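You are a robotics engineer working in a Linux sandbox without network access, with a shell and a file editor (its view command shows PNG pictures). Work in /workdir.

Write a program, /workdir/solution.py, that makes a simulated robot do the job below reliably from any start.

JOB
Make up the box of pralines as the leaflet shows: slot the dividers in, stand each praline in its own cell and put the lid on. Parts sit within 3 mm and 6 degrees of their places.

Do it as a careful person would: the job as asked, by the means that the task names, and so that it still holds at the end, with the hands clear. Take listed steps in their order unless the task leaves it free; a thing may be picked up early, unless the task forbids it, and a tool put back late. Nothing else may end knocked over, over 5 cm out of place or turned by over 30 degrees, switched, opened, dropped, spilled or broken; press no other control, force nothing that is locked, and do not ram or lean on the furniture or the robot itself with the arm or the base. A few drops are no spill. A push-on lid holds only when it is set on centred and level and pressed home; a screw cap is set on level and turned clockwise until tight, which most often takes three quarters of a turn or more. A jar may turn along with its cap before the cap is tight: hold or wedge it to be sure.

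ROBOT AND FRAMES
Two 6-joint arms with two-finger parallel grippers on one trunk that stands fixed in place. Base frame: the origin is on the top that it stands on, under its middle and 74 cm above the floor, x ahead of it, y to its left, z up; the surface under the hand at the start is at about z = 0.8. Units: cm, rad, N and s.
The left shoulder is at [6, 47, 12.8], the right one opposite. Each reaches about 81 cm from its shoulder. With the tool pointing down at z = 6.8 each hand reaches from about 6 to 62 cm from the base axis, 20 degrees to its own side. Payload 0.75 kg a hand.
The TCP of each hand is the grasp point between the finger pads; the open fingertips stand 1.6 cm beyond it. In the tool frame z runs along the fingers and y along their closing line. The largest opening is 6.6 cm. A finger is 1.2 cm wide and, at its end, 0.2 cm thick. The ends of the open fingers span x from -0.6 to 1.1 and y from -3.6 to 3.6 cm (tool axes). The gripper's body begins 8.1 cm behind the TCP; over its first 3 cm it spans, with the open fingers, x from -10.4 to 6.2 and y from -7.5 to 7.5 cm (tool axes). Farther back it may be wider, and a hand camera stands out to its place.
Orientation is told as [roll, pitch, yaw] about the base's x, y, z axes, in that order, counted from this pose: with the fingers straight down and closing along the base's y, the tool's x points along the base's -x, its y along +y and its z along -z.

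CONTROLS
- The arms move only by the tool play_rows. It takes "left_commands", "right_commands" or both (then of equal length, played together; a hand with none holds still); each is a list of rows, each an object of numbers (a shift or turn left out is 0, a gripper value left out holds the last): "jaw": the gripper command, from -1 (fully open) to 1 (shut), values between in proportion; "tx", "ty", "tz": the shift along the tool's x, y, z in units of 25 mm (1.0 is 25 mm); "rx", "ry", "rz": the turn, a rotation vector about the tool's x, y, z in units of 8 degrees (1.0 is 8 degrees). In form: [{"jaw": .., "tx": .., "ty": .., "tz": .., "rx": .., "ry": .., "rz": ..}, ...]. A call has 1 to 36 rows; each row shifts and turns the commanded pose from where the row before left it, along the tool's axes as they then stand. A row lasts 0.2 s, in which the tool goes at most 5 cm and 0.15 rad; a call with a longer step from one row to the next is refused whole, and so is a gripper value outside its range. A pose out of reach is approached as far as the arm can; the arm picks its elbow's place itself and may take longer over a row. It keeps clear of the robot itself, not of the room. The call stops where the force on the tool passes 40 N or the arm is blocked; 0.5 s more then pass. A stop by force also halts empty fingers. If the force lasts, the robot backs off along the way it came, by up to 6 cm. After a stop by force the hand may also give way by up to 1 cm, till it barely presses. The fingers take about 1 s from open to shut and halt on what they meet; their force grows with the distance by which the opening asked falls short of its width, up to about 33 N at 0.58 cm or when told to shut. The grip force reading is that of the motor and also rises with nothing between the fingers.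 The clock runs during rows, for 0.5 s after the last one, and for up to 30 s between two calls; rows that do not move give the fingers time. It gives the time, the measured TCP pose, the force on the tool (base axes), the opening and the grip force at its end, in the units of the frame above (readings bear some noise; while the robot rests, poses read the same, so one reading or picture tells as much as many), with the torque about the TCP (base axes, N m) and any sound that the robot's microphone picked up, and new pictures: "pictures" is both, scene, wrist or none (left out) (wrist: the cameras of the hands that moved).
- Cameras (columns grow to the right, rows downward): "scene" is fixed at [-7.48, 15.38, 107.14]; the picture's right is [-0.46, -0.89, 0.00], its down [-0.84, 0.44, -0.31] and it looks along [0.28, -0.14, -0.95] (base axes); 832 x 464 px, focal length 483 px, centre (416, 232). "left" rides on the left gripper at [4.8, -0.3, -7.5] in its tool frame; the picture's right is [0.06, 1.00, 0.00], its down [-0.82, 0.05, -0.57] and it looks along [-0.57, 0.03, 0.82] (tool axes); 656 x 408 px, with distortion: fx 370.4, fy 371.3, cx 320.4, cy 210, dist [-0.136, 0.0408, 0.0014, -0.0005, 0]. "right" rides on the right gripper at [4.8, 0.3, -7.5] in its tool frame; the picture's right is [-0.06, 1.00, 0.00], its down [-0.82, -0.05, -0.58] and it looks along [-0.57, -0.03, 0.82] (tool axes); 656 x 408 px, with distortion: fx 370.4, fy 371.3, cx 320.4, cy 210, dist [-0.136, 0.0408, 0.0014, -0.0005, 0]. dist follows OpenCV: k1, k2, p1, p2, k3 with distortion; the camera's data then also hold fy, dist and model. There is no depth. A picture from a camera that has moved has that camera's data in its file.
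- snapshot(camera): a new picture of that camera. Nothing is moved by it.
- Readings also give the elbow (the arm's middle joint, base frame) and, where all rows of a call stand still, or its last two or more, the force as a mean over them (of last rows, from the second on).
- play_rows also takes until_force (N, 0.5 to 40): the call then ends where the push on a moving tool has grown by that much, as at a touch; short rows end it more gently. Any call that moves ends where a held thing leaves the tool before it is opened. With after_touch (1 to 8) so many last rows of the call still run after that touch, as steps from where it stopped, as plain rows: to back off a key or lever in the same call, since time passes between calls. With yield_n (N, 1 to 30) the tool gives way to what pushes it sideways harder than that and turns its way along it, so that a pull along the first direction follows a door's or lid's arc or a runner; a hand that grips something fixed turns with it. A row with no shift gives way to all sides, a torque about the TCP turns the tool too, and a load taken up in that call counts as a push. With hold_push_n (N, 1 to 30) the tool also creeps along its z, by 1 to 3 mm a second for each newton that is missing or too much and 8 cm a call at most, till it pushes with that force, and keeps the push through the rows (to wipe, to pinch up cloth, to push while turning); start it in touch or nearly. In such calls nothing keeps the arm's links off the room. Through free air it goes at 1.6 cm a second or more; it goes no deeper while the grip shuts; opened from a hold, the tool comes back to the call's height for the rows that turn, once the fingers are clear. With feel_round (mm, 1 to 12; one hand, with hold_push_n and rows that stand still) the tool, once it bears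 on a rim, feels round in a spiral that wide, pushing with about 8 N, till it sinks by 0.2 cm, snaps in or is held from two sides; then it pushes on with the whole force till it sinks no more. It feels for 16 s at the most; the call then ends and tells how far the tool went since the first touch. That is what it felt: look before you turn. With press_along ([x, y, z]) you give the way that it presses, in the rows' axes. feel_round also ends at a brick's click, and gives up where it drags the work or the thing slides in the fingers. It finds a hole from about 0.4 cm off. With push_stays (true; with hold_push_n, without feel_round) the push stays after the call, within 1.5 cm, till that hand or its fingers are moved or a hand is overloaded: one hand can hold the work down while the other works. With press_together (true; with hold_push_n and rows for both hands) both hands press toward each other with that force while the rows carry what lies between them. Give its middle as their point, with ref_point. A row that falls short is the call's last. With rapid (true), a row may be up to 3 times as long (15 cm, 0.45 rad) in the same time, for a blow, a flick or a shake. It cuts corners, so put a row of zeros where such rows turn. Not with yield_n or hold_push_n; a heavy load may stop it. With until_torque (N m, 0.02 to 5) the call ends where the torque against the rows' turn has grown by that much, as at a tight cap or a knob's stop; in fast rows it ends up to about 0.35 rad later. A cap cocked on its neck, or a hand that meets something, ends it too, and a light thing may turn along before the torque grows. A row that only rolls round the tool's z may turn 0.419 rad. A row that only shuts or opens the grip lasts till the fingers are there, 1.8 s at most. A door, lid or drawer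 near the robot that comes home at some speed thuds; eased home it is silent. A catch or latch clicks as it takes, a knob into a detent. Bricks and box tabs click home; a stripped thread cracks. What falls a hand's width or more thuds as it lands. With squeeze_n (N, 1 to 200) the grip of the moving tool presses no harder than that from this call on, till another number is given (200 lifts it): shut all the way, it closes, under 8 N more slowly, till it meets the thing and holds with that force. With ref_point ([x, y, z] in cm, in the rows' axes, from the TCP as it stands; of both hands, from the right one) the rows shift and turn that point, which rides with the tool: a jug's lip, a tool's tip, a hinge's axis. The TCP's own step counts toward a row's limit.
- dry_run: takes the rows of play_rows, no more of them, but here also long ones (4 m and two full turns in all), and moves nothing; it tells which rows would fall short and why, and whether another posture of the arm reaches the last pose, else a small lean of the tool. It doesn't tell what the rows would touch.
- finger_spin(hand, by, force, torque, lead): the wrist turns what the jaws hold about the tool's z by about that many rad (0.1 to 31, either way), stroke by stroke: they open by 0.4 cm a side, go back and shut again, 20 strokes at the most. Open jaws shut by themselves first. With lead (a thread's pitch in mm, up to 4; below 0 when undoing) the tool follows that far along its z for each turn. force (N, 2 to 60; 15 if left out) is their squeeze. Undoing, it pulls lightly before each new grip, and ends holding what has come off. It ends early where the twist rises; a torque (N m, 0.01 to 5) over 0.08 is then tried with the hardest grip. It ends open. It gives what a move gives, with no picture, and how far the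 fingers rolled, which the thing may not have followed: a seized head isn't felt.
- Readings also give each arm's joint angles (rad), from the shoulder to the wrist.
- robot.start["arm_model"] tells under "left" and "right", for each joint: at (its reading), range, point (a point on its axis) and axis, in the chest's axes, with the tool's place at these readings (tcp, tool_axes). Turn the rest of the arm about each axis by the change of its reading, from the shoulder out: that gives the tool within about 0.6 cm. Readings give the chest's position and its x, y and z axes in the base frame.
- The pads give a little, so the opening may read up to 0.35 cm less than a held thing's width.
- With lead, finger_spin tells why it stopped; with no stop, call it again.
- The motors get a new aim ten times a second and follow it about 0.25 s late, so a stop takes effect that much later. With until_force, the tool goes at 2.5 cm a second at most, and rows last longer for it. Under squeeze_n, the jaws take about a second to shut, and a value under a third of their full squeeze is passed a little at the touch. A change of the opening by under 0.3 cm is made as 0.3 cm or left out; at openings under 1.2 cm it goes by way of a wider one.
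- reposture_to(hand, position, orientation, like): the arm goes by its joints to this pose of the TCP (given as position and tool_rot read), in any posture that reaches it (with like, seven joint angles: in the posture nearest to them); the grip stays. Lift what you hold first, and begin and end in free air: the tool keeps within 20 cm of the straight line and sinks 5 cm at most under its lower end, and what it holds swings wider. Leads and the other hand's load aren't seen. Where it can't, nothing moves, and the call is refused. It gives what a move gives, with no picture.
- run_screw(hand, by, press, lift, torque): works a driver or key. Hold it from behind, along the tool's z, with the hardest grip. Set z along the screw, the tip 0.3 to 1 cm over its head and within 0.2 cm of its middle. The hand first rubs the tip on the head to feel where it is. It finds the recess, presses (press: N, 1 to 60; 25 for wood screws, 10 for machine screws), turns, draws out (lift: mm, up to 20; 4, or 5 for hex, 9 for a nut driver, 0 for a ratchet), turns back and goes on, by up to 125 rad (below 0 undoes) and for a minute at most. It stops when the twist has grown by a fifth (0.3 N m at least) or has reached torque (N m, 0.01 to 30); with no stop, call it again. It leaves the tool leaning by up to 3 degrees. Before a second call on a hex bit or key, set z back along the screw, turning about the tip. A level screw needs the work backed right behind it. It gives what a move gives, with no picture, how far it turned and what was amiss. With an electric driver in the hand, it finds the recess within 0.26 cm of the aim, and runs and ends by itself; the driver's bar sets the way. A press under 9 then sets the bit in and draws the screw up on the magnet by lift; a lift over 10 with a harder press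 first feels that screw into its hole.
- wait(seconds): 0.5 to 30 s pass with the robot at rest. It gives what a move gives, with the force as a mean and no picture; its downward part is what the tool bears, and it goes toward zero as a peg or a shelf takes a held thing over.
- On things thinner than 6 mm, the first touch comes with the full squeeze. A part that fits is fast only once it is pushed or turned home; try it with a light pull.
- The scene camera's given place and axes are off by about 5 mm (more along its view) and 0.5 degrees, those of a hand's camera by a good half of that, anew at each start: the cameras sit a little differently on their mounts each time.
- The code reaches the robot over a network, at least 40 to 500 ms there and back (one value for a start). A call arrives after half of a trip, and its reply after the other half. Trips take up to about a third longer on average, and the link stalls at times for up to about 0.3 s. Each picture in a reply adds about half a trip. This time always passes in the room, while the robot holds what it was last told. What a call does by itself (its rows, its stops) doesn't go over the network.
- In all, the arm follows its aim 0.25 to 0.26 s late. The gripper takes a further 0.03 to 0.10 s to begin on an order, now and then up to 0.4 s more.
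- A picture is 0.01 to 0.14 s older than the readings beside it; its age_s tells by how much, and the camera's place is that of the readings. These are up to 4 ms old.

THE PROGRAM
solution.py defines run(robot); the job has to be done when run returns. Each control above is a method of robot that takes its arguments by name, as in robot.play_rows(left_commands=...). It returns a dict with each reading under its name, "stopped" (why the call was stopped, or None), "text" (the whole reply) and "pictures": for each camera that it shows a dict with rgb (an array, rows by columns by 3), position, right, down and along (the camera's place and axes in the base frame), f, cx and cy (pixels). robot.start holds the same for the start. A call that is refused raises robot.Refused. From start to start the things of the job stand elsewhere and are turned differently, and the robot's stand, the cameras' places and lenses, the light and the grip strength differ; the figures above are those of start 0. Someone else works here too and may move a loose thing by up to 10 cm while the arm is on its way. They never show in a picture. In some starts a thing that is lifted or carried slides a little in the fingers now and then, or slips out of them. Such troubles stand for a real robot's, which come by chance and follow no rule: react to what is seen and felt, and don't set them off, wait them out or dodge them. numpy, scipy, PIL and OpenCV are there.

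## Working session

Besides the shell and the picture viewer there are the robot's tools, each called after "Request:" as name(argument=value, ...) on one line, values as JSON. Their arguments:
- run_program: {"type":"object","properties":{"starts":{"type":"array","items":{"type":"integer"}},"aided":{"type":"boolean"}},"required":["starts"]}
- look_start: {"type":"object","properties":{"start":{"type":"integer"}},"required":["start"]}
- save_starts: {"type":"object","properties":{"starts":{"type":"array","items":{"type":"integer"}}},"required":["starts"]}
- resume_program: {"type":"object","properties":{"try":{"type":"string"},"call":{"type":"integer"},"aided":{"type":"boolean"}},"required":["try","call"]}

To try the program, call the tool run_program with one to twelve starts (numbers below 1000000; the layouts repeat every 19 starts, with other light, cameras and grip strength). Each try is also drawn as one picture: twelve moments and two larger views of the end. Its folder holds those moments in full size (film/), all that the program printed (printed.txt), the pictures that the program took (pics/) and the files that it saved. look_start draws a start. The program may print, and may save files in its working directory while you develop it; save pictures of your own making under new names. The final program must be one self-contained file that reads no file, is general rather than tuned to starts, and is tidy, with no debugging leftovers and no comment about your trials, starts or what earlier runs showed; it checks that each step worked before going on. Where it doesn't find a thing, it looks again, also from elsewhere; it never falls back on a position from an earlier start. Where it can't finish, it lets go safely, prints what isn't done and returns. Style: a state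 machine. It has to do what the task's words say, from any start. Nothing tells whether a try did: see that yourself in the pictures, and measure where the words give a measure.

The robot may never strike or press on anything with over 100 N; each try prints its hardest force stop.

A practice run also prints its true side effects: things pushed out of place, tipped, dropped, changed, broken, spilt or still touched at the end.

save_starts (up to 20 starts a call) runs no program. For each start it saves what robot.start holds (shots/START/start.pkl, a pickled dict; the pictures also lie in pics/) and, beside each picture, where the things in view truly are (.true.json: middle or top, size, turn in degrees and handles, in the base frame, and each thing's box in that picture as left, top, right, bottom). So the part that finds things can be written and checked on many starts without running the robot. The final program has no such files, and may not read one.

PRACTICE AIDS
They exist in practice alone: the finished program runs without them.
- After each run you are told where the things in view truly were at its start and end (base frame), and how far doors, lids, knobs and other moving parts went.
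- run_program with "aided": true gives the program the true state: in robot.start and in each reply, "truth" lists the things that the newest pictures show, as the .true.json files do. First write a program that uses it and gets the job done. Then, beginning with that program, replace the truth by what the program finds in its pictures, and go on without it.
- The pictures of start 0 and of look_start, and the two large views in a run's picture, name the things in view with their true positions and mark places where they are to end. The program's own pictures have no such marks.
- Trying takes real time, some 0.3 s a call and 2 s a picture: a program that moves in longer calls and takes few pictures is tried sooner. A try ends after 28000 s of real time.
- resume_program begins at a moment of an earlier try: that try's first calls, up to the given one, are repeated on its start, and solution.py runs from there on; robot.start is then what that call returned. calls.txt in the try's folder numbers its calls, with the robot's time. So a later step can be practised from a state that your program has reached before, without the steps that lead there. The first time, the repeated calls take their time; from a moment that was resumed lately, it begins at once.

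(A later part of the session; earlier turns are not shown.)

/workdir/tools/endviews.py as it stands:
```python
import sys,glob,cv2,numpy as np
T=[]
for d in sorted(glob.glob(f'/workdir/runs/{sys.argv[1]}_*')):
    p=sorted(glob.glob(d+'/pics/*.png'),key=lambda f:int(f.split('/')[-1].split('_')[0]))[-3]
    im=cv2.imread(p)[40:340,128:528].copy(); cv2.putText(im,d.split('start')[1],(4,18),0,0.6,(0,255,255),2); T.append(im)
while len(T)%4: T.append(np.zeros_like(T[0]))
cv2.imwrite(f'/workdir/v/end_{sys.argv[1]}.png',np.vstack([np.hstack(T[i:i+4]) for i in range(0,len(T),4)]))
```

View /workdir/v/end_053.png

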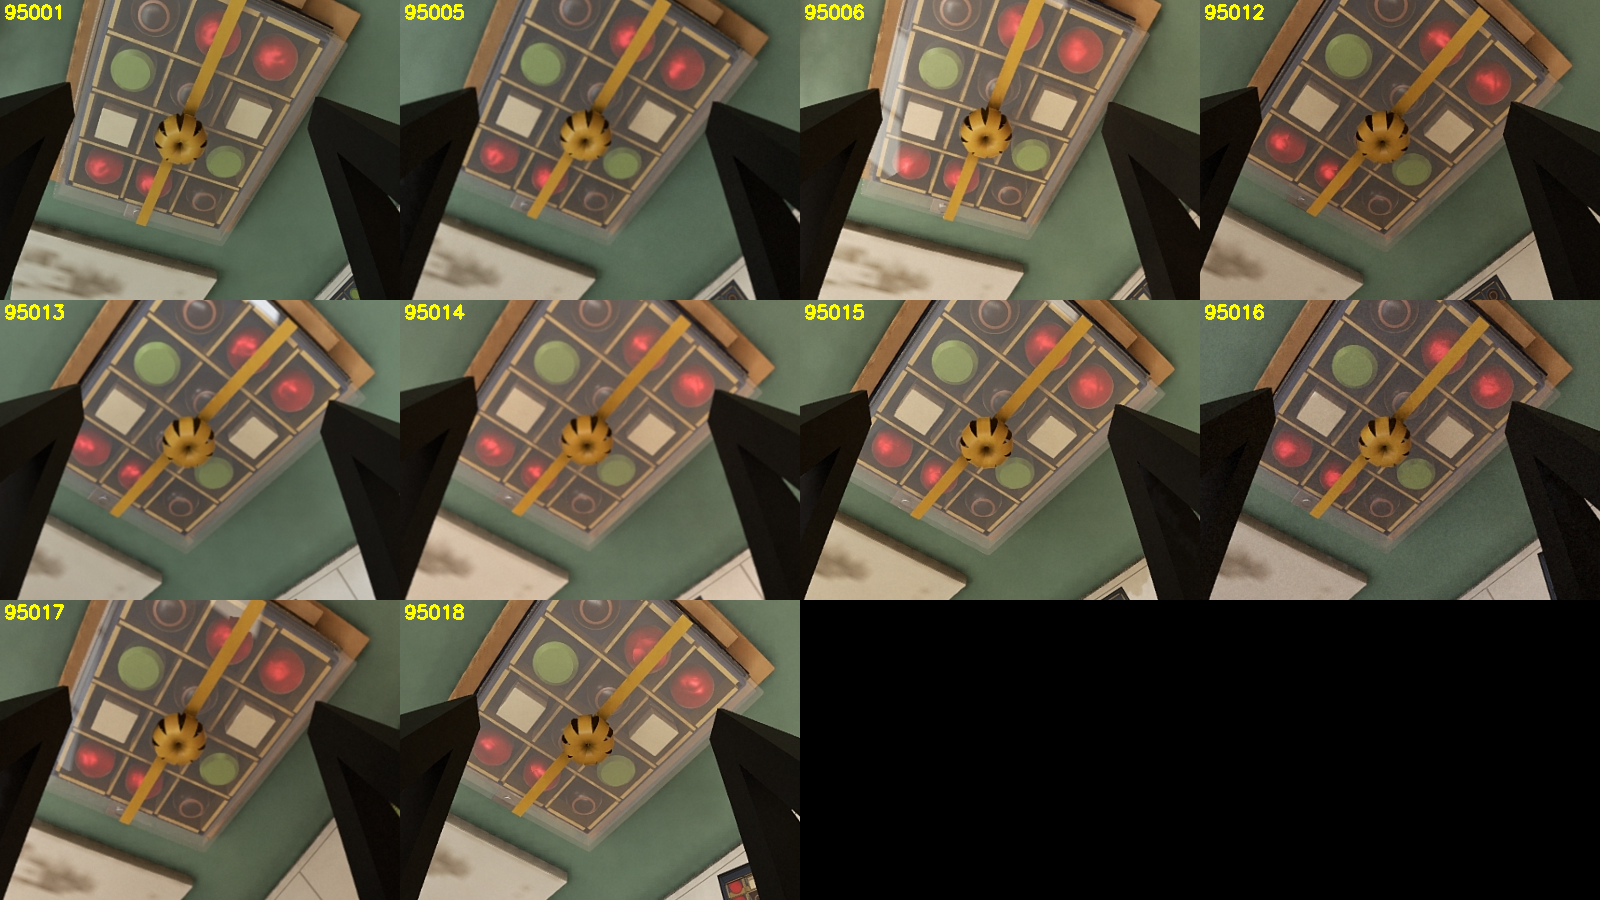

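Request:
run_program(starts=[95000,95002,95003,95004,95007,95008,95009,95010,95011,114005])

```text
start 95000: the program ran to its end; ended at 1650 s after 625 calls; force stops 0; side effects: none; picture: runs/054_start95000/film.png
truly, at the start (base frame, cm): long divider middle [20.9, 31.0, 1.7], turned -90.0 degrees; long divider middle [23.7, 31.0, 1.7], turned -90.0 degrees; short divider middle [26.5, 31.0, 1.7], turned -90.0 degrees; short divider middle [29.3, 31.0, 1.7], turned -90.0 degrees; short divider middle [32.1, 31.0, 1.7], turned -90.0 degrees; dark praline middle [13.5, -9.5, 1.2], turned 8.0 degrees; dark praline middle [36.5, -27.0, 2.6], turned -129.0 degrees; dark praline middle [39.9, -42.5, 1.2], turned -64.0 degrees; dark praline middle [16.5, -14.7, 1.2], turned -20.0 degrees; cherry praline middle [19.0, -22.3, 1.3], turned -70.0 degrees; cherry praline middle [48.6, 0.2, 1.3], turned -151.0 degrees; cherry praline middle [16.0, -0.1, 1.3], turned 27.0 degrees; cherry praline middle [35.2, -36.3, 2.7], turned 89.0 degrees; pistachio praline middle [17.4, 9.4, 1.2], turned -39.0 degrees; pistachio praline middle [14.3, -31.7, 1.2], turned 60.0 degrees; layered praline middle [25.1, -23.9, 2.6], turned -87.0 degrees
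truly, at the end (base frame, cm): long divider middle [32.9, 4.9, 2.1], turned -90.0 degrees; long divider middle [28.9, 4.9, 2.1], turned -90.0 degrees; short divider middle [30.9, 0.9, 2.1], turned 0.0 degrees; short divider middle [30.9, 4.9, 2.1], turned 0.0 degrees; short divider middle [30.9, 8.9, 2.1], turned 0.0 degrees; dark praline middle [26.9, 11.0, 2.4], turned -33.0 degrees; dark praline middle [31.0, 7.0, 2.4], turned -118.0 degrees; dark praline middle [31.0, 3.0, 2.4], turned -20.0 degrees; dark praline middle [35.0, -1.1, 2.4], turned -43.0 degrees; cherry praline middle [27.0, -1.1, 2.5], turned -26.0 degrees; cherry praline middle [30.9, 10.9, 2.5], turned -152.0 degrees; cherry praline middle [35.0, 11.1, 2.5], turned 60.0 degrees; cherry praline middle [30.9, -1.2, 2.5], turned 121.0 degrees; pistachio praline middle [26.8, 6.8, 2.4], turned -12.0 degrees; pistachio praline middle [34.9, 2.9, 2.4], turned -47.0 degrees; layered praline middle [26.8, 2.9, 2.4], turned -90.0 degrees
The box is made up.

start 95002: the program ran to its end; ended at 1678 s after 640 calls; force stops 0; side effects: none; picture: runs/054_start95002/film.png
truly, at the start (base frame, cm): long divider middle [20.9, 36.0, 1.7], turned -90.0 degrees; long divider middle [23.7, 36.0, 1.7], turned -90.0 degrees; short divider middle [26.5, 36.0, 1.7], turned -90.0 degrees; short divider middle [29.3, 36.0, 1.7], turned -90.0 degrees; short divider middle [32.1, 36.0, 1.7], turned -90.0 degrees; dark praline middle [49.1, 1.4, 1.2], turned -140.0 degrees; dark praline middle [42.7, -35.0, 1.2], turned 162.0 degrees; dark praline middle [43.4, -9.4, 1.2], turned 29.0 degrees; dark praline middle [35.5, -26.6, 2.6], turned 141.0 degrees; cherry praline middle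 [35.4, -14.7, 2.7], turned 142.0 degrees; cherry praline middle [19.2, -9.7, 1.3], turned -171.0 degrees; cherry praline middle [12.3, -5.3, 1.3], turned 55.0 degrees; cherry praline middle [12.5, -17.6, 1.3], turned -17.0 degrees; pistachio praline middle [32.0, -6.8, 2.6], turned 147.0 degrees; pistachio praline middle [18.9, -21.5, 1.2], turned 102.0 degrees; layered praline middle [43.9, -2.4, 1.2], turned 8.0 degrees
truly, at the end (base frame, cm): long divider middle [33.0, 9.9, 2.1], turned -90.0 degrees; long divider middle [29.0, 9.9, 2.1], turned -90.0 degrees; short divider middle [31.0, 5.9, 2.1], turned 0.0 degrees; short divider middle [31.0, 9.9, 2.1], turned 0.0 degrees; short divider middle [31.0, 13.9, 2.1], turned 0.0 degrees; dark praline middle [27.0, 15.9, 2.4], turned -153.0 degrees; dark praline middle [31.1, 11.8, 2.4], turned -174.0 degrees; dark praline middle [35.1, 4.0, 2.4], turned 72.0 degrees; dark praline middle [31.0, 7.9, 2.4], turned 140.0 degrees; cherry praline middle [26.9, 3.8, 2.5], turned 142.0 degrees; cherry praline middle [31.1, 3.8, 2.5], turned -125.0 degrees; cherry praline middle [30.9, 15.8, 2.5], turned 9.0 degrees; cherry praline middle [34.9, 15.9, 2.5], turned -30.0 degrees; pistachio praline middle [26.9, 11.8, 2.4], turned 163.0 degrees; pistachio praline middle [35.1, 7.8, 2.4], turned 144.0 degrees; layered praline middle [35.0, 11.7, 2.4], turned -90.0 degrees
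Setback: the layered praline has moved
Setback: the layered praline is not where it was
The box is made up.

start 95003: the program ran to its end; ended at 1768 s after 768 calls; force stops 0; side effects: none; picture: runs/054_start95003/film.png
truly, at the start (base frame, cm): long divider middle [20.9, 36.0, 1.7], turned -90.0 degrees; long divider middle [23.7, 36.0, 1.7], turned -90.0 degrees; short divider middle [26.5, 36.0, 1.7], turned -90.0 degrees; short divider middle [29.3, 36.0, 1.7], turned -90.0 degrees; short divider middle [32.1, 36.0, 1.7], turned -90.0 degrees; dark praline middle [18.4, -32.8, 1.2], turned 53.0 degrees; dark praline middle [25.8, -16.4, 2.6], turned 127.0 degrees; dark praline middle [12.0, -15.6, 1.2], turned 64.0 degrees; dark praline middle [49.0, -9.1, 1.2], turned 111.0 degrees; cherry praline middle [47.6, -2.4, 1.3], turned 109.0 degrees; cherry praline middle [32.1, -3.9, 1.3], turned -52.0 degrees; cherry praline middle [42.5, -7.6, 1.5], turned -132.0 degrees; cherry praline middle [31.0, -26.0, 2.7], turned -56.0 degrees; pistachio praline middle [41.6, 14.6, 1.2], turned -95.0 degrees; pistachio praline middle [18.5, -27.1, 1.2], turned -56.0 degrees; layered praline middle [18.9, 2.7, 1.2], turned -28.0 degrees
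truly, at the end (base frame, cm): long divider middle [33.0, 9.9, 2.1], turned -90.0 degrees; long divider middle [29.0, 9.9, 2.1], turned -90.0 degrees; short divider middle [30.9, 5.9, 2.1], turned 0.0 degrees; short divider middle [31.0, 9.9, 2.1], turned 0.0 degrees; short divider middle [31.0, 13.9, 2.1], turned 0.0 degrees; dark praline middle [35.1, 3.9, 2.4], turned 77.0 degrees; dark praline middle [31.0, 7.9, 2.4], turned 114.0 degrees; dark praline middle [27.0, 15.9, 2.4], turned 77.0 degrees; dark praline middle [31.2, 11.9, 2.4], turned 115.0 degrees; cherry praline middle [31.0, 3.8, 2.5], turned 112.0 degrees; cherry praline middle [35.0, 16.0, 2.5], turned -24.0 degrees; cherry praline middle [31.0, 15.9, 2.5], turned -50.0 degrees; cherry praline middle [27.0, 3.8, 2.5], turned -54.0 degrees; pistachio praline middle [26.9, 11.9, 2.4], turned -124.0 degrees; pistachio praline middle [34.9, 8.0, 2.4], turned -33.0 degrees; layered praline middle [35.0, 11.7, 2.4], turned -90.0 degrees
Setback: the divider did not go into its slots
Setback: the divider did not go into its slots
Setback: the dark praline has moved
Setback: the dark praline is not where it was
The box is made up.

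start 95004: the program ran to its end; ended at 1203 s after 561 calls; force stops 0; side effects: none; picture: runs/054_start95004/film.png
truly, at the start (base frame, cm): long divider middle [15.9, 31.0, 1.7], turned -90.0 degrees; long divider middle [18.7, 31.0, 1.7], turned -90.0 degrees; short divider middle [21.5, 31.0, 1.7], turned -90.0 degrees; short divider middle [24.3, 31.0, 1.7], turned -90.0 degrees; dark praline middle [7.9, 9.6, 1.2], turned -117.0 degrees; dark praline middle [29.0, -15.0, 2.6], turned 153.0 degrees; dark praline middle [6.1, -11.7, 1.2], turned -50.0 degrees; dark praline middle [21.9, -18.4, 2.6], turned 150.0 degrees; cherry praline middle [43.8, -25.0, 1.3], turned -77.0 degrees; cherry praline middle [38.2, 3.3, 1.3], turned 161.0 degrees; cherry praline middle [23.9, -41.5, 1.3], turned 25.0 degrees; cherry praline middle [9.5, -18.7, 1.3], turned -147.0 degrees; pistachio praline middle [13.4, 2.9, 1.2], turned 33.0 degrees; pistachio praline middle [37.4, 10.0, 1.2], turned -142.0 degrees; layered praline middle [27.7, -9.1, 1.2], turned 113.0 degrees; layered praline middle [30.7, -22.8, 2.6], turned 156.0 degrees
truly, at the end (base frame, cm): long divider middle [28.1, 4.9, 2.1], turned -90.0 degrees; long divider middle [24.1, 4.9, 2.1], turned -90.0 degrees; short divider middle [26.1, 0.9, 2.1], turned 0.0 degrees; short divider middle [26.1, 4.9, 2.1], turned 0.0 degrees; short divider middle [26.1, 8.9, 2.1], turned 0.0 degrees; dark praline middle [22.0, 11.0, 2.4], turned 140.0 degrees; dark praline middle [30.2, -1.0, 2.4], turned 139.0 degrees; dark praline middle [26.1, 6.9, 2.4], turned -36.0 degrees; dark praline middle [26.2, 3.0, 2.4], turned 137.0 degrees; cherry praline middle [26.1, -1.1, 2.5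], turned -60.0 degrees; cherry praline middle [30.1, 11.0, 2.5], turned 157.0 degrees; cherry praline middle [22.1, -1.0, 2.5], turned 55.0 degrees; cherry praline middle [26.2, 10.9, 2.5], turned 168.0 degrees; pistachio praline middle [30.2, 3.0, 2.4], turned 79.0 degrees; pistachio praline middle [22.0, 6.8, 2.4], turned -157.0 degrees; layered praline middle [22.1, 2.9, 2.4], turned -180.0 degrees
The box is made up.

start 95007: the program ran to its end; ended at 1537 s after 698 calls; force stops 0; side effects: none; picture: runs/054_start95007/film.png
truly, at the start (base frame, cm): long divider middle [20.9, 36.0, 1.7], turned -90.0 degrees; long divider middle [23.7, 36.0, 1.7], turned -90.0 degrees; short divider middle [26.5, 36.0, 1.7], turned -90.0 degrees; short divider middle [29.3, 36.0, 1.7], turned -90.0 degrees; short divider middle [32.1, 36.0, 1.7], turned -90.0 degrees; dark praline middle [42.6, -7.5, 1.7], turned 79.0 degrees; dark praline middle [28.8, -15.9, 2.6], turned 122.0 degrees; dark praline middle [48.1, -9.1, 1.2], turned 143.0 degrees; cherry praline middle [49.4, -17.0, 1.3], turned 123.0 degrees; cherry praline middle [44.6, -27.0, 1.3], turned -25.0 degrees; cherry praline middle [21.6, -9.6, 2.7], turned -12.0 degrees; cherry praline middle [36.9, -23.0, 2.7], turned 177.0 degrees; pistachio praline middle [43.3, -1.9, 1.2], turned 38.0 degrees; pistachio praline middle [36.9, -15.4, 2.6], turned -105.0 degrees; layered praline middle [42.3, 8.5, 1.2], turned -166.0 degrees; layered praline middle [22.5, -3.4, 1.2], turned -40.0 degrees
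truly, at the end (base frame, cm): long divider middle [33.0, 10.0, 2.1], turned -90.0 degrees; long divider middle [29.0, 10.0, 2.1], turned -90.0 degrees; short divider middle [31.0, 6.0, 2.1], turned 0.0 degrees; short divider middle [31.0, 10.0, 2.1], turned 0.0 degrees; short divider middle [30.9, 13.9, 2.1], turned 0.0 degrees; dark praline middle [26.9, 15.8, 2.4], turned 137.0 degrees; dark praline middle [35.0, 3.9, 2.4], turned 119.0 degrees; dark praline middle [31.1, 8.0, 2.4], turned 149.0 degrees; dark praline middle [31.1, 11.9, 2.4], turned 155.0 degrees; cherry praline middle [31.0, 16.0, 2.5], turned 158.0 degrees; cherry praline middle [35.0, 15.9, 2.5], turned 63.0 degrees; cherry praline middle [26.8, 3.9, 2.5], turned -13.0 degrees; cherry praline middle [30.9, 4.0, 2.5], turned -169.0 degrees; pistachio praline middle [27.0, 11.8, 2.4], turned 40.0 degrees; pistachio praline middle [35.0, 8.0, 2.4], turned -106.0 degrees; layered praline middle [34.9, 12.0, 2.4], turned 90.0 degrees
Setback: the layered praline is not where it was
The box is made up.

start 95008: the program ran to its end; ended at 1571 s after 712 calls; force stops 0; side effects: none; picture: runs/054_start95008/film.png
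truly, at the start (base frame, cm): long divider middle [20.9, 36.0, 1.7], turned -90.0 degrees; long divider middle [23.7, 36.0, 1.7], turned -90.0 degrees; short divider middle [26.5, 36.0, 1.7], turned -90.0 degrees; short divider middle [29.3, 36.0, 1.7], turned -90.0 degrees; short divider middle [32.1, 36.0, 1.7], turned -90.0 degrees; dark praline middle [43.7, -29.3, 1.2], turned 152.0 degrees; dark praline middle [42.0, 5.1, 1.2], turned -66.0 degrees; dark praline middle [15.4, -30.4, 1.2], turned 120.0 degrees; dark praline middle [14.7, -12.5, 1.2], turned -47.0 degrees; cherry praline middle [46.4, -1.3, 1.3], turned -169.0 degrees; cherry praline middle [34.8, -21.6, 2.7], turned -37.0 degrees; cherry praline middle [20.1, -2.9, 1.3], turned 114.0 degrees; cherry praline middle [42.8, -6.2, 1.3], turned -27.0 degrees; pistachio praline middle [42.4, -13.0, 1.2], turned 174.0 degrees; layered praline middle [29.6, -18.7, 2.6], turned -93.0 degrees; layered praline middle [14.3, -23.0, 1.2], turned 123.0 degrees
truly, at the end (base frame, cm): long divider middle [33.1, 9.9, 2.1], turned -90.0 degrees; long divider middle [29.1, 9.9, 2.1], turned -90.0 degrees; short divider middle [31.1, 6.0, 2.1], turned 0.0 degrees; short divider middle [31.1, 9.9, 2.1], turned 0.0 degrees; short divider middle [31.1, 13.9, 2.1], turned 0.0 degrees; dark praline middle [31.1, 11.9, 2.4], turned -164.0 degrees; dark praline middle [27.0, 16.0, 2.4], turned -93.0 degrees; dark praline middle [35.2, 4.0, 2.4], turned 75.0 degrees; dark praline middle [31.2, 8.0, 2.4], turned -45.0 degrees; cherry praline middle [31.0, 3.9, 2.5], turned -172.0 degrees; cherry praline middle [27.0, 4.0, 2.5], turned -39.0 degrees; cherry praline middle [31.0, 15.9, 2.5], turned 143.0 degrees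; cherry praline middle [35.1, 16.0, 2.5], turned 41.0 degrees; pistachio praline middle [27.1, 11.8, 2.4], turned 34.0 degrees; pistachio praline middle [35.1, 7.9, 2.4], turned -122.0 degrees; layered praline middle [35.0, 11.8, 2.4], turned -179.0 degrees
Setback: the divider did not go into its slots
Setback: the dark praline is not where it was
The box is made up.

start 95009: the program ran to its end; ended at 1974 s after 885 calls; force stops 0; side effects: none; picture: runs/054_start95009/film.png
truly, at the start (base frame, cm): long divider middle [20.9, 36.0, 1.7], turned -90.0 degrees; long divider middle [23.7, 36.0, 1.7], turned -90.0 degrees; short divider middle [26.5, 36.0, 1.7], turned -90.0 degrees; short divider middle [29.3, 36.0, 1.7], turned -90.0 degrees; short divider middle [32.1, 36.0, 1.7], turned -90.0 degrees; dark praline middle [46.2, 9.8, 1.2], turned 78.0 degrees; dark praline middle [43.0, -29.1, 1.2], turned 59.0 degrees; dark praline middle [18.9, -21.6, 1.2], turned 97.0 degrees; dark praline middle [31.0, -12.9, 2.6], turned 112.0 degrees; cherry praline middle [20.0, 14.2, 1.3], turned -4.0 degrees; cherry praline middle [42.8, -5.8, 1.3], turned -38.0 degrees; cherry praline middle [24.3, -2.0, 1.3], turned 99.0 degrees; cherry praline middle [29.2, -21.1, 2.7], turned -27.0 degrees; pistachio praline middle [24.6, -8.7, 2.6], turned -134.0 degrees; pistachio praline middle [49.9, -5.8, 1.2], turned -62.0 degrees; layered praline middle [36.9, -20.8, 2.6], turned 131.0 degrees
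truly, at the end (base frame, cm): long divider middle [32.9, 10.1, 2.1], turned -90.0 degrees; long divider middle [29.0, 10.1, 2.1], turned -90.0 degrees; short divider middle [30.9, 6.1, 2.1], turned 0.0 degrees; short divider middle [30.9, 10.0, 2.1], turned 0.0 degrees; short divider middle [30.9, 14.0, 2.1], turned 0.0 degrees; dark praline middle [27.0, 16.0, 2.4], turned 89.0 degrees; dark praline middle [31.0, 8.0, 2.4], turned -30.0 degrees; dark praline middle [30.8, 12.1, 2.4], turned 172.0 degrees; dark praline middle [34.9, 4.1, 2.4], turned 106.0 degrees; cherry praline middle [35.0, 16.2, 2.5], turned 89.0 degrees; cherry praline middle [30.9, 16.1, 2.5], turned 9.0 degrees; cherry praline middle [30.9, 4.1, 2.5], turned 60.0 degrees; cherry praline middle [27.0, 4.0, 2.5], turned -30.0 degrees; pistachio praline middle [27.0, 12.0, 2.4], turned -151.0 degrees; pistachio praline middle [35.0, 8.0, 2.4], turned -54.0 degrees; layered praline middle [35.0, 12.1, 2.4], turned 90.0 degrees
Setback: the divider did not go into its slots
Setback: the left arm was stopped: stopped in row 12 (left hand): the held thing left the tool; the commanded pose is now the measured one
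Setback: the pistachio praline slipped out of the fingers
Setback: the left arm was stopped: stopped in row 22 (left hand): the held thing left the tool; the commanded pose is now the measured one
Setback: the pistachio praline slipped out of the fingers
The box is made up.

start 95010: the program ran to its end; ended at 1421 s after 623 calls; force stops 0; side effects: none; picture: runs/054_start95010/film.png
truly, at the start (base frame, cm): long divider middle [20.9, 36.0, 1.7], turned -90.0 degrees; long divider middle [23.7, 36.0, 1.7], turned -90.0 degrees; dark praline middle [23.2, -2.7, 1.2], turned -116.0 degrees; dark praline middle [48.8, 7.1, 1.2], turned -112.0 degrees; dark praline middle [48.2, -2.9, 1.2], turned -10.0 degrees; dark praline middle [32.4, -16.2, 2.6], turned -61.0 degrees; cherry praline middle [43.2, 20.8, 1.3], turned -29.0 degrees; cherry praline middle [16.1, -3.6, 1.3], turned 146.0 degrees; cherry praline middle [14.6, -18.9, 1.3], turned 93.0 degrees; cherry praline middle [33.0, -36.7, 1.3], turned -11.0 degrees; pistachio praline middle [35.9, -24.0, 2.6], turned -42.0 degrees; pistachio praline middle [18.4, -33.8, 1.2], turned 27.0 degrees; layered praline middle [19.1, -16.4, 1.2], turned -48.0 degrees; layered praline middle [29.9, -8.8, 2.6], turned 108.0 degrees; clear box lid middle [43.8, 40.0, 2.7], turned 85.0 degrees; blue praline box middle [31.0, 10.0, 1.9], turned -90.0 degrees
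truly, at the end (base frame, cm): long divider middle [32.9, 9.9, 2.1], turned -90.0 degrees; long divider middle [29.0, 9.9, 2.1], turned -90.0 degrees; short divider middle [30.9, 6.0, 2.1], turned 0.0 degrees; short divider middle [30.9, 9.9, 2.1], turned 0.0 degrees; short divider middle [30.9, 13.9, 2.1], turned 0.0 degrees; dark praline middle [31.0, 11.9, 2.4], turned -77.0 degrees; dark praline middle [27.0, 15.9, 2.4], turned -151.0 degrees; dark praline middle [31.1, 8.0, 2.4], turned 1.0 degrees; dark praline middle [35.0, 3.9, 2.4], turned -62.0 degrees; cherry praline middle [34.9, 15.9, 2.5], turned -45.0 degrees; cherry praline middle [30.8, 16.0, 2.5], turned -174.0 degrees; cherry praline middle [26.9, 3.9, 2.5], turned 60.0 degrees; cherry praline middle [31.0, 3.8, 2.5], turned 22.0 degrees; pistachio praline middle [35.0, 7.9, 2.4], turned -41.0 degrees; pistachio praline middle [27.0, 11.9, 2.4], turned 71.0 degrees; layered praline middle [34.9, 12.0, 2.4], turned 90.0 degrees
Setback: the divider did not go into its slots
Setback: a layered praline is out of reach
The box is made up.

start 95011: the program ran to its end; ended at 1493 s after 690 calls; force stops 0; side effects: none; picture: runs/054_start95011/film.png
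truly, at the start (base frame, cm): long divider middle [20.9, 36.0, 1.7], turned -90.0 degrees; long divider middle [23.7, 36.0, 1.7], turned -90.0 degrees; short divider middle [26.5, 36.0, 1.7], turned -90.0 degrees; short divider middle [29.3, 36.0, 1.7], turned -90.0 degrees; short divider middle [32.1, 36.0, 1.7], turned -90.0 degrees; dark praline middle [43.1, 6.2, 1.2], turned -36.0 degrees; dark praline middle [29.1, -10.0, 2.6], turned -3.0 degrees; dark praline middle [13.9, -23.1, 1.2], turned -167.0 degrees; dark praline middle [30.2, -23.2, 2.6], turned 36.0 degrees; cherry praline middle [49.7, 3.9, 1.3], turned 18.0 degrees; cherry praline middle [31.5, -36.2, 1.3], turned -45.0 degrees; cherry praline middle [47.0, -21.4, 1.4], turned -18.0 degrees; cherry praline middle [45.9, -32.3, 1.3], turned -178.0 degrees; pistachio praline middle [42.1, 21.9, 1.2], turned -12.0 degrees; pistachio praline middle [37.9, -2.4, 1.2], turned 14.0 degrees; layered praline middle [47.1, -11.3, 1.2], turned -17.0 degrees
truly, at the end (base frame, cm): long divider middle [33.0, 10.0, 2.1], turned -90.0 degrees; long divider middle [29.0, 10.0, 2.1], turned -90.0 degrees; short divider middle [30.9, 6.0, 2.1], turned 0.0 degrees; short divider middle [30.9, 10.0, 2.1], turned 0.0 degrees; short divider middle [30.9, 14.0, 2.1], turned 0.0 degrees; dark praline middle [27.0, 15.9, 2.4], turned -36.0 degrees; dark praline middle [31.1, 11.8, 2.4], turned 28.0 degrees; dark praline middle [34.9, 4.0, 2.4], turned 165.0 degrees; dark praline middle [31.0, 7.9, 2.4], turned 40.0 degrees; cherry praline middle [34.9, 15.9, 2.5], turned 0.0 degrees; cherry praline middle [31.0, 3.9, 2.5], turned -29.0 degrees; cherry praline middle [31.0, 16.1, 2.5], turned -138.0 degrees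; cherry praline middle [27.0, 3.9, 2.5], turned -147.0 degrees; pistachio praline middle [35.0, 8.0, 2.4], turned 33.0 degrees; pistachio praline middle [26.9, 11.8, 2.4], turned 59.0 degrees; layered praline middle [35.0, 12.0, 2.4], turned -90.0 degrees
Setback: the layered praline is not where it was
The box is made up.

start 114005: the program ran to its end; ended at 1282 s after 543 calls; force stops 0; side effects: none; picture: runs/054_start114005/film.png
truly, at the start (base frame, cm): long divider middle [20.9, 21.0, 1.7], turned -90.0 degrees; long divider middle [23.7, 21.0, 1.7], turned -90.0 degrees; short divider middle [26.5, 21.0, 1.7], turned -90.0 degrees; short divider middle [29.3, 21.0, 1.7], turned -90.0 degrees; short divider middle [32.1, 21.0, 1.7], turned -90.0 degrees; dark praline middle [33.0, -33.9, 2.6], turned 144.0 degrees; dark praline middle [49.4, -21.5, 1.2], turned 129.0 degrees; dark praline middle [38.7, -50.4, 1.2], turned -10.0 degrees; dark praline middle [43.7, -24.3, 1.2], turned 51.0 degrees; cherry praline middle [45.7, -43.5, 1.3], turned -121.0 degrees; cherry praline middle [26.3, -49.3, 1.3], turned 65.0 degrees; cherry praline middle [26.7, -28.8, 2.7], turned 169.0 degrees; cherry praline middle [34.1, -26.1, 2.7], turned 69.0 degrees; pistachio praline middle [18.1, -28.9, 1.2], turned -99.0 degrees; pistachio praline middle [50.3, -10.5, 1.2], turned 175.0 degrees; layered praline middle [32.7, -52.0, 1.2], turned 80.0 degrees
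truly, at the end (base frame, cm): long divider middle [33.0, -5.1, 2.1], turned -90.0 degrees; long divider middle [29.0, -5.1, 2.1], turned -90.0 degrees; short divider middle [31.0, -9.1, 2.1], turned 0.0 degrees; short divider middle [31.0, -5.0, 2.1], turned 0.0 degrees; short divider middle [31.0, -1.0, 2.1], turned 0.0 degrees; dark praline middle [35.1, -11.2, 2.4], turned 168.0 degrees; dark praline middle [31.1, -3.1, 2.4], turned 179.0 degrees; dark praline middle [31.1, -7.0, 2.4], turned 37.0 degrees; dark praline middle [27.1, 1.0, 2.4], turned 80.0 degrees; cherry praline middle [35.1, 0.9, 2.5], turned -74.0 degrees; cherry praline middle [31.1, 0.9, 2.5], turned 170.0 degrees; cherry praline middle [31.0, -11.1, 2.5], turned 172.0 degrees; cherry praline middle [27.0, -11.1, 2.5], turned 67.0 degrees; pistachio praline middle [35.0, -7.0, 2.4], turned -89.0 degrees; pistachio praline middle [27.0, -3.0, 2.4], turned 62.0 degrees; layered praline middle [35.1, -2.9, 2.4], turned -180.0 degrees
The box is made up.
```

```bash
cd /workdir; python tools/endviews.py 054; tail -3 runs/054_start95002/calls.txt | cut -c1-200; python - <<'EOF'
from PIL import Image
im=Image.open('/workdir/runs/054_start95002/film.png'); print(im.size)
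EOF
sed -n '/def choose/,/def look_around/p' src/90_job.py
```

```text
638 1668.4 s snapshot
639 1676.3 s play_rows
640 1678.1 s play_rows
(1280, 1000)
    def choose(self):
        """Check the box wherever there is doubt; else pick what to fetch next, in the leaflet's order."""
        if not self.lid_in_way and (self.unchecked or not self.box_checked):
            return self.check_cell if self.unchecked else self.check_box
        kind = LID if self.lid_in_way else next(kind for kind in PRALINES + [LID] if self.free_seats(kind))
        alike = [thing for thing in self.things if thing.kind is kind]
        self.thing = max(alike, key=lambda thing: thing.merit, default=Thing(kind, np.eye(4)))
        if not alike:
            self.box_checked = kind is LID
            raise Setback(f"no {kind.name} is in sight", self.survey)
        return self.inspect

    def inspect(self):
        """Look at the chosen thing from close by, with the hand that is likely to move it."""
        kind, place = self.thing.kind, self.thing.place
        STATE["tag"] = f"inspect {kind.name}"  #D
        self.things = [thing for thing in self.things if thing is not self.thing]
        rough = self.plan_move(self.arms)
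        if rough is None:
            note("  unreachable", place, float(self.thing.merit))  #D
            raise Setback(f"a {kind.name} is out of reach", self.choose)
        pictures = self.study(place, 12 if kind is LID else 7, rough.arm)
        spotted = self.room.spot(pictures, self.seated())
        outside = [thing for thing in spotted if not self.room.at_box(thing.place)]
        near = [thing for thing in spotted
                if distance(thing.place, place) < 6 and (thing.kind is kind or thing in outside)]
        if not any(thing.kind is kind and distance(thing.place, place) < 0.8 for thing in near):
            near.append(Thing(kind, shift(*place)))
        near = self.confirm(pictures, near)
        note("  expected", place)  #D
        alike = [thing for thing in near if thing.kind is kind]
        if not alike:
            raise Setback(f"the {kind.name} is not where it was", self.look_around)
        self.thing = min(alike, key=lambda thing: distance(thing.place, place))
        for cell, seat in self.free_seats(kind).items():
            if cell in PATTERN and stands_in(self.thing, seat):
                self.fill(cell)
                return self.choose
        self.things = distinct([self.thing] + near + self.things + outside)
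        return self.centre if self.needs_centring() else self.decide

    def look_around(self):
```

View /workdir/runs/054_start95002/film.png

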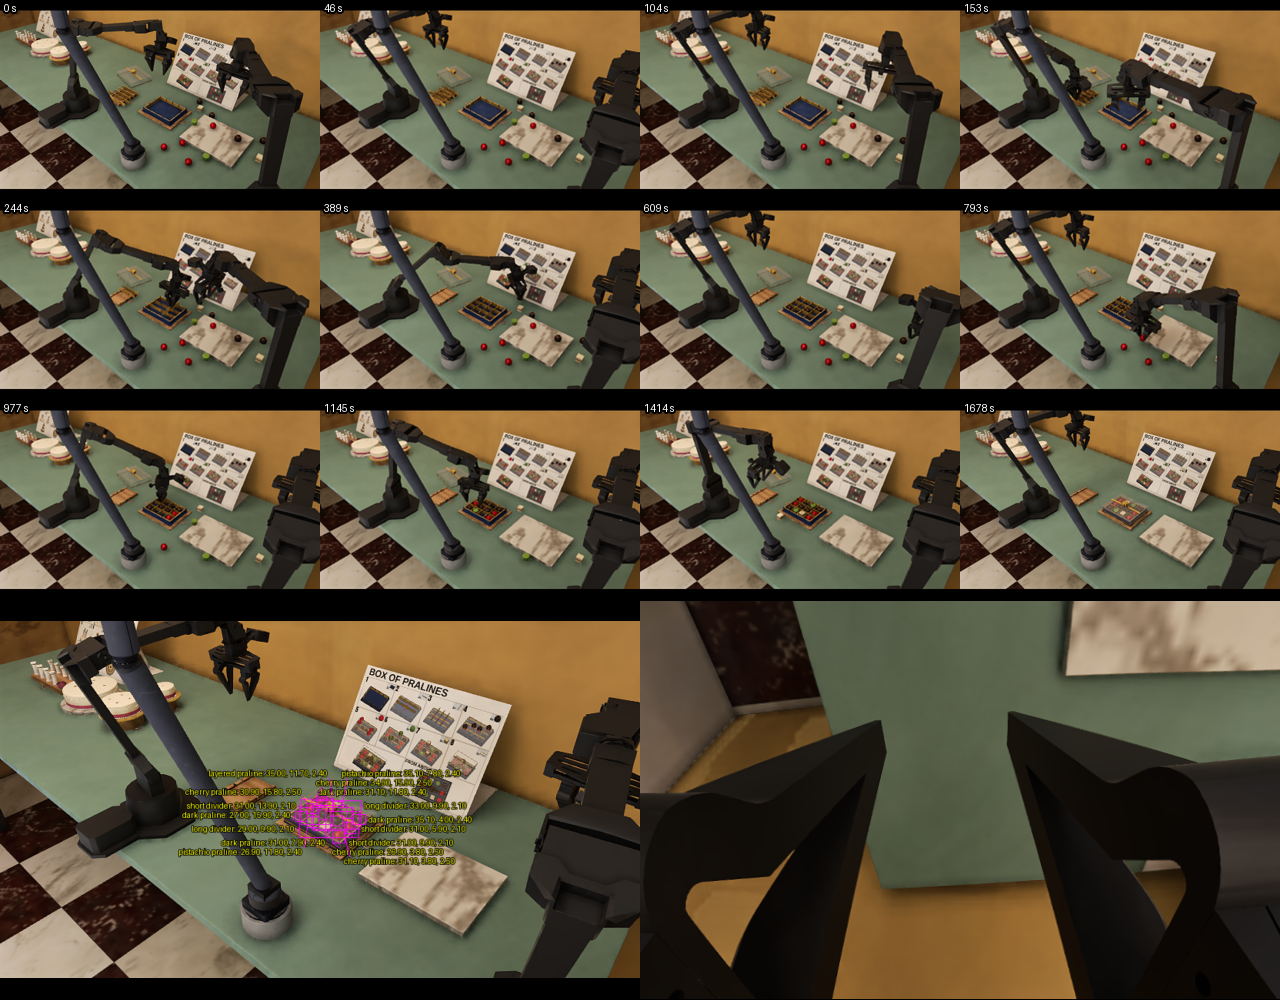

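```bash
cd /workdir && sed -n '/def seat_under/,/def choose/p' src/90_job.py | grep -v '#D'; cat tools/cells.py | head -30; grep -l "CELL" runs/*/printed.txt | sed 's/_start.*//' | uniq -c | tail -8
```

```text
    def seat_under(self, praline):
        """The pose that a praline would have in the middle of the cell nearest to it."""
        seats = [self.room.box @ shift(*cell, praline.kind.seat_height) for cell in PATTERN]
        return min(seats, key=lambda seat: distance(seat[:3, 3], praline.place))

    def needs_centring(self):
        """Whether the thing is a praline that stands in a cell, off its middle, and has not been pushed too often."""
        seat = self.seat_under(self.thing)
        return (self.thing.kind is not LID and stands_in(self.thing, seat) and self.centrings < 6
                and not is_centred(self.thing, seat, 0.18 + 0.01 * self.centrings))

    def free_seats(self, kind):
        """Where a thing of a kind is wanted, by cell. A lid that is in the way is first laid back where it was."""
        if kind is LID:
            return {None: self.lid_home} if self.lid_in_way else {ON_TOP: self.seat(ON_TOP)}
        return {cell: self.seat(cell) for cell in PATTERN if PATTERN[cell] is kind and cell not in self.filled}

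    def seated(self):
        return [Thing(PATTERN[cell], self.seat(cell)) for cell in self.filled]

    def fill(self, cell):
        self.filled.append(cell)
        self.unchecked.append(cell)
        self.box_checked &= len(self.filled) < len(PATTERN)

    def see_box(self, picture, *held):
        """The box as it shows in a picture, with all that is in it and with things held over it."""
        pralines = [apply(invert(self.room.box), thing.place) for thing in self.seated() + list(held)]
        return self.locate(picture, "box", BoxShape(self.slotted, pralines))

    def look_at(self, arm, place):
        """A picture of a place; at the box it is anchored to the box."""
        picture = arm.look()
        if self.room.at_box(place):
            picture.anchor(self.see_box(picture), self.room.box)
        return picture

    def close_views(self, arm, place, back):
        """Three poses from which a hand sees a place, from as different sides as are handy."""
        outward, drawn_back = bearing(place - arm.chain.shoulder), shift(back - 5.5, 0, -back)
        views = [(tool_at(place, outward + twist, lean) @ drawn_back, 0.04 * twist ** 2 + 0.5 * lean ** 2)
                 for twist, lean in product(np.linspace(-1.6, 1.6, 9), (-0.2, 0, 0.2, 0.4, 0.55))]
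        views = [(pose, cost) for pose, cost in views if arm.chain.reaches(pose) and self.room.is_clear(pose)]
        if not views:
            lean = 0.1 if distance(place, arm.chain.shoulder) > 30 else -0.7
            return [arm.viewpoint(place, 2 * back + 12, twist, lean) for twist in (0, -0.6, 0.6)]
        rays = unit(np.array([place - (pose @ arm.mount)[:3, 3] for pose, _ in views]))
        costs = np.array([cost + 0.1 * max(0, 4 - arm.chain.body_gap(pose)) + 0.3 * self.room.mishaps_near(pose)
                          for pose, cost in views])
        chosen = [costs.argmin()]
        while len(chosen) < 3:
            chosen.append((np.linalg.norm(rays[:, None] - rays[chosen], axis=2).min(1).clip(0, 0.45) - costs).argmax())
        return [views[k][0] for k in chosen]

    def study(self, place, back=7, arm=None):
        """Three pictures of a place from close by, with the hand last used unless the other is much nearer."""
        arm = arm or min(self.arms, key=lambda arm: distance(arm.chain.shoulder, place) - 20 * (arm is self.at_work))
        self.employ(arm)
        arm.open_to(WIDEST)
        pictures = []
        for view in self.close_views(arm, place, back):
            arm.travel(view, 8.5 + 3 * self.lid_in_way)
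            pictures.append(self.look_at(arm, place))
        return pictures

    def confirm(self, pictures, spotted):
        """The loose things that are truly where some were spotted."""
        found = [search_body(pictures, thing.kind, self.room.guesses(thing)) for thing in spotted]
        return surest([thing for thing in found if thing.place[2] > 0.6
                       and thing.merit * thing.colour_share(pictures) > 0.7 * thing.kind.least_merit
                       and all(np.linalg.norm(thing.place - other.place) > 1.5 for other in self.seated())])

    def plan_move(self, arms):
        others = [other for other in self.things if distance(other.place, self.thing.place) > 2.2]
        planner = Planner(self.room, self.arms, self.thing, others, 4 + 2 * self.detours)
        return best_plan(plan for arm in arms for plan in planner.plans(arm, self.free_seats(self.thing.kind)))

    def choose(self):
exec(open('/workdir/tools/pral.py').read())
def true_box(log,i):
    for l in log[i::-1]:
        L=[t['centre'] for t in l['truth'] or [] if t['name']=='long divider' and t['centre'][2]<2.4]
        if len(L)==2: return np.mean(L,0)
def cells(run):
    st,log,get=load(run)
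    for i,l in enumerate(log):
        if 'cell' in l['extra']:
            e=l['extra'];b=true_box(log,min(i+1,len(log)-1));c=b[:2]+e['cell']
            T=[t for m in log[i:i+3] for t in m['truth'] or [] if t['name']==e['kind'] and distance(t['centre'],c)<1.5]
            yield i,e,get,(np.array(T[0]['centre'][:2])-c)*10 if T else None,T[0] if T else None
if __name__=='__main__':
    ims=[];labs=[]
    for run in sys.argv[1:]:
        est=[l for l in open(glob.glob(f'/workdir/runs/{run}')[0]+'/printed.txt') if 'CELL' in l]
        for (i,e,get,d,t),line in zip(cells(run),est):
            print(run[-2:],i,e['kind'][:4],e['cell'],'true',d,t and (t['tilt'],t['yaw'] if 'lay' in e['kind'] else ''),'| est',line.split(')')[1].strip()[3:40])
            k=KN[e['kind'].split()[0]];ims.append(draw(get(i),k.body,e['pose'],75,1));labs.append(f"{run[-2:]}:{i}")
    mont(ims,'/workdir/v/a.png',cols=9,scale=1.15,labels=labs)
      2 runs/024
      8 runs/026
     11 runs/027
     12 runs/028
     10 runs/034
     10 runs/036
      6 runs/037
      1 runs/041
```

```bash
cd /workdir && cat > tools/truth5354.py <<'EOF'
import numpy as np
np.set_printoptions(suppress=True,precision=2,linewidth=200)
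# 5 dividers, 4 dark, 4 cherry, 2 pistachio, 1 layered
D={95005:"33.0 -5.1 29.0 -5.1 30.9 -9.0 31.0 -5.0 30.9 -1.0 35.0 -11.0 27.0 1.0 31.1 -7.1 31.0 -3.0 34.8 0.9 26.9 -11.1 31.0 1.0 31.1 -11.1 35.0 -6.9 26.8 -3.0 34.9 -3.0",
95017:"32.9 -5.1 28.9 -5.1 31.0 -9.0 30.9 -5.1 31.0 -1.0 27.0 0.9 31.0 -3.1 35.0 -11.1 31.1 -7.0 27.0 -11.0 31.0 0.9 34.9 0.9 31.0 -11.1 35.1 -7.0 27.1 -3.0 27.0 -7.0",
95001:"23.0 -0.1 18.9 -0.1 20.9 -4.1 20.9 0.0 20.9 3.9 17.0 5.8 20.9 1.9 25.0 -6.0 21.0 -2.0 21.0 6.0 20.9 -6.1 16.9 -6.1 25.0 6.0 25.1 -2.0 16.9 2.1 25.0 1.8",
95006:"23.1 -0.1 19.1 -0.1 21.1 -4.1 21.1 -0.1 21.1 4.0 17.0 5.8 25.1 -6.1 21.1 -2.1 21.2 1.9 21.0 5.9 25.2 6.0 21.1 -6.2 17.1 -6.1 25.2 -2.1 17.2 2.0 17.0 -1.9",
95012:"33.0 10.1 28.9 10.1 31.0 6.0 30.9 10.1 31.0 14.1 35.2 4.1 27.0 16.1 31.1 8.2 31.1 12.1 31.0 4.0 34.9 16.0 26.9 4.0 30.9 16.1 35.0 8.1 26.8 12.1 34.9 12.1",
95013:"33.1 10.0 29.1 10.0 31.1 6.0 31.1 9.9 31.1 14.0 27.1 15.9 35.1 4.0 31.2 7.8 31.1 11.9 35.0 15.9 31.1 16.0 27.0 3.8 31.0 3.9 35.1 8.0 27.1 11.9 35.1 12.0",
95014:"33.0 9.9 29.0 9.9 30.9 6.0 30.9 9.9 31.0 13.9 30.9 11.9 31.0 7.9 35.0 4.0 26.9 15.9 30.9 15.9 27.0 3.8 35.0 16.0 30.9 3.8 27.0 11.9 35.0 8.0 26.9 7.9",
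95015:"33.0 10.0 29.0 10.0 31.0 6.0 31.0 10.0 31.0 14.1 27.1 15.9 31.0 8.0 31.0 11.9 35.2 4.1 34.9 16.0 31.0 16.2 31.1 4.0 27.0 4.0 27.0 12.1 35.1 8.0 35.0 12.0",
95016:"33.0 9.9 29.1 9.9 31.0 5.9 31.0 9.9 31.0 13.9 27.0 16.0 31.1 11.8 31.1 8.0 35.1 3.9 31.0 3.8 35.0 16.0 31.0 15.8 26.9 3.9 27.1 11.9 35.2 8.0 35.0 11.8",
95018:"33.0 9.9 28.9 10.0 31.0 6.0 31.0 10.0 31.0 14.0 26.8 16.0 31.0 8.0 31.1 12.0 35.1 4.0 26.9 3.8 31.1 4.0 30.9 16.0 35.0 15.9 27.0 11.9 35.0 8.0 26.9 8.0",
95000:"32.9 4.9 28.9 4.9 30.9 0.9 30.9 4.9 30.9 8.9 26.9 11.0 31.0 7.0 31.0 3.0 35.0 -1.1 27.0 -1.1 30.9 10.9 35.0 11.1 30.9 -1.2 26.8 6.8 34.9 2.9 26.8 2.9",
95002:"33.0 9.9 29.0 9.9 31.0 5.9 31.0 9.9 31.0 13.9 27.0 15.9 31.1 11.8 35.1 4.0 31.0 7.9 26.9 3.8 31.1 3.8 30.9 15.8 34.9 15.9 26.9 11.8 35.1 7.8 35.0 11.7",
95003:"33.0 9.9 29.0 9.9 30.9 5.9 31.0 9.9 31.0 13.9 35.1 3.9 31.0 7.9 27.0 15.9 31.2 11.9 31.0 3.8 35.0 16.0 31.0 15.9 27.0 3.8 26.9 11.9 34.9 8.0 35.0 11.7",
95004:"28.1 4.9 24.1 4.9 26.1 0.9 26.1 4.9 26.1 8.9 22.0 11.0 30.2 -1.0 26.1 6.9 26.2 3.0 26.1 -1.1 30.1 11.0 22.1 -1.0 26.2 10.9 30.2 3.0 22.0 6.8 22.1 2.9",
95007:"33.0 10.0 29.0 10.0 31.0 6.0 31.0 10.0 30.9 13.9 26.9 15.8 35.0 3.9 31.1 8.0 31.1 11.9 31.0 16.0 35.0 15.9 26.8 3.9 30.9 4.0 27.0 11.8 35.0 8.0 34.9 12.0",
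95008:"33.1 9.9 29.1 9.9 31.1 6.0 31.1 9.9 31.1 13.9 31.1 11.9 27.0 16.0 35.2 4.0 31.2 8.0 31.0 3.9 27.0 4.0 31.0 15.9 35.1 16.0 27.1 11.8 35.1 7.9 35.0 11.8",
95009:"32.9 10.1 29.0 10.1 30.9 6.1 30.9 10.0 30.9 14.0 27.0 16.0 31.0 8.0 30.8 12.1 34.9 4.1 35.0 16.2 30.9 16.1 30.9 4.1 27.0 4.0 27.0 12.0 35.0 8.0 35.0 12.1",
95010:"32.9 9.9 29.0 9.9 30.9 6.0 30.9 9.9 30.9 13.9 31.0 11.9 27.0 15.9 31.1 8.0 35.0 3.9 34.9 15.9 30.8 16.0 26.9 3.9 31.0 3.8 35.0 7.9 27.0 11.9 34.9 12.0",
95011:"33.0 10.0 29.0 10.0 30.9 6.0 30.9 10.0 30.9 14.0 27.0 15.9 31.1 11.8 34.9 4.0 31.0 7.9 34.9 15.9 31.0 3.9 31.0 16.1 27.0 3.9 35.0 8.0 26.9 11.8 35.0 12.0",
114005:"33.0 -5.1 29.0 -5.1 31.0 -9.1 31.0 -5.0 31.0 -1.0 35.1 -11.2 31.1 -3.1 31.1 -7.0 27.1 1.0 35.1 0.9 31.1 0.9 31.0 -11.1 27.0 -11.1 35.0 -7.0 27.0 -3.0 35.1 -2.9"}
R={};A=[];W=[]
for s,t in D.items():
    p=np.array(t.split(),float).reshape(-1,2); box=np.array([p[:2,0].mean(),p[2:5,1].mean()]); home=box.round()
    cell=(p[5:]-home).round(); off=10*(p[5:]-box-cell); w=10*(p[5:]-home-cell)
    A+=list(off);W+=list(w)
    for c,o in zip(cell,off): R.setdefault(tuple(c+0),[]).append(o)
    print(s,'box',10*(box-home),'worst in box %.1f'%np.hypot(*off.T).max(),'worst in room %.1f'%np.hypot(*w.T).max())
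for c in sorted(R): print(np.array(c),len(R[c]),np.mean(R[c],0),np.std(R[c],0))
print(np.mean(A,0),np.std(A,0),np.mean(W,0),np.std(W,0))
EOF
python tools/truth5354.py
```

```text
95005 box [0. 0.] worst in box 2.2 worst in room 2.2
95017 box [-1.   -0.33] worst in box 2.0 worst in room 1.4
95001 box [-0.5  -0.67] worst in box 1.7 worst in room 2.0
95006 box [ 1.   -0.67] worst in box 1.9 worst in room 2.2
95012 box [-0.5   0.67] worst in box 2.5 worst in room 2.2
95013 box [ 1.   -0.33] worst in box 1.9 worst in room 2.8
95014 box [ 0.   -0.67] worst in box 1.7 worst in room 2.2
95015 box [0.   0.33] worst in box 2.1 worst in room 2.2
95016 box [ 0.5 -1. ] worst in box 1.8 worst in room 2.2
95018 box [-0.5  0. ] worst in box 2.1 worst in room 2.2
95000 box [-1. -1.] worst in box 2.2 worst in room 2.8
95002 box [ 0. -1.] worst in box 2.0 worst in room 3.0
95003 box [ 0. -1.] worst in box 2.0 worst in room 3.0
95004 box [ 1. -1.] worst in box 1.4 worst in room 2.2
95007 box [ 0.   -0.33] worst in box 2.1 worst in room 2.2
95008 box [ 1.   -0.67] worst in box 1.7 worst in room 2.2
95009 box [-0.5   0.33] worst in box 1.7 worst in room 2.2
95010 box [-0.5  -0.67] worst in box 1.6 worst in room 2.0
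95011 box [0. 0.] worst in box 2.2 worst in room 2.2
114005 box [ 0.   -0.33] worst in box 1.9 worst in room 2.2
[-4. -6.] 20 [-0.35 -0.53] [0.74 0.72]
[-4. -2.] 6 [-0.42  0.28] [0.73 0.65]
[-4.  2.] 20 [-0.2  -0.33] [0.91 0.87]
[-4.  6.] 20 [-0.1  -0.23] [0.75 0.8 ]
[ 0. -6.] 20 [ 0.05 -0.63] [0.76 0.55]
[ 0. -2.] 20 [0.7  0.12] [0.58 0.75]
[0. 2.] 20 [ 0.5  -0.38] [0.85 0.66]
[0. 6.] 20 [-0.2   0.07] [0.7  0.65]
[ 4. -6.] 20 [0.65 0.12] [0.81 0.63]
[ 4. -2.] 20 [0.5  0.22] [0.69 0.55]
[4. 2.] 14 [-0.18 -0.31] [0.59 1.01]
[4. 6.] 20 [-0.15  0.12] [0.78 0.91]
[ 0.1  -0.15] [0.84 0.8 ] [ 0.1  -0.56] [0.93 0.92]
```

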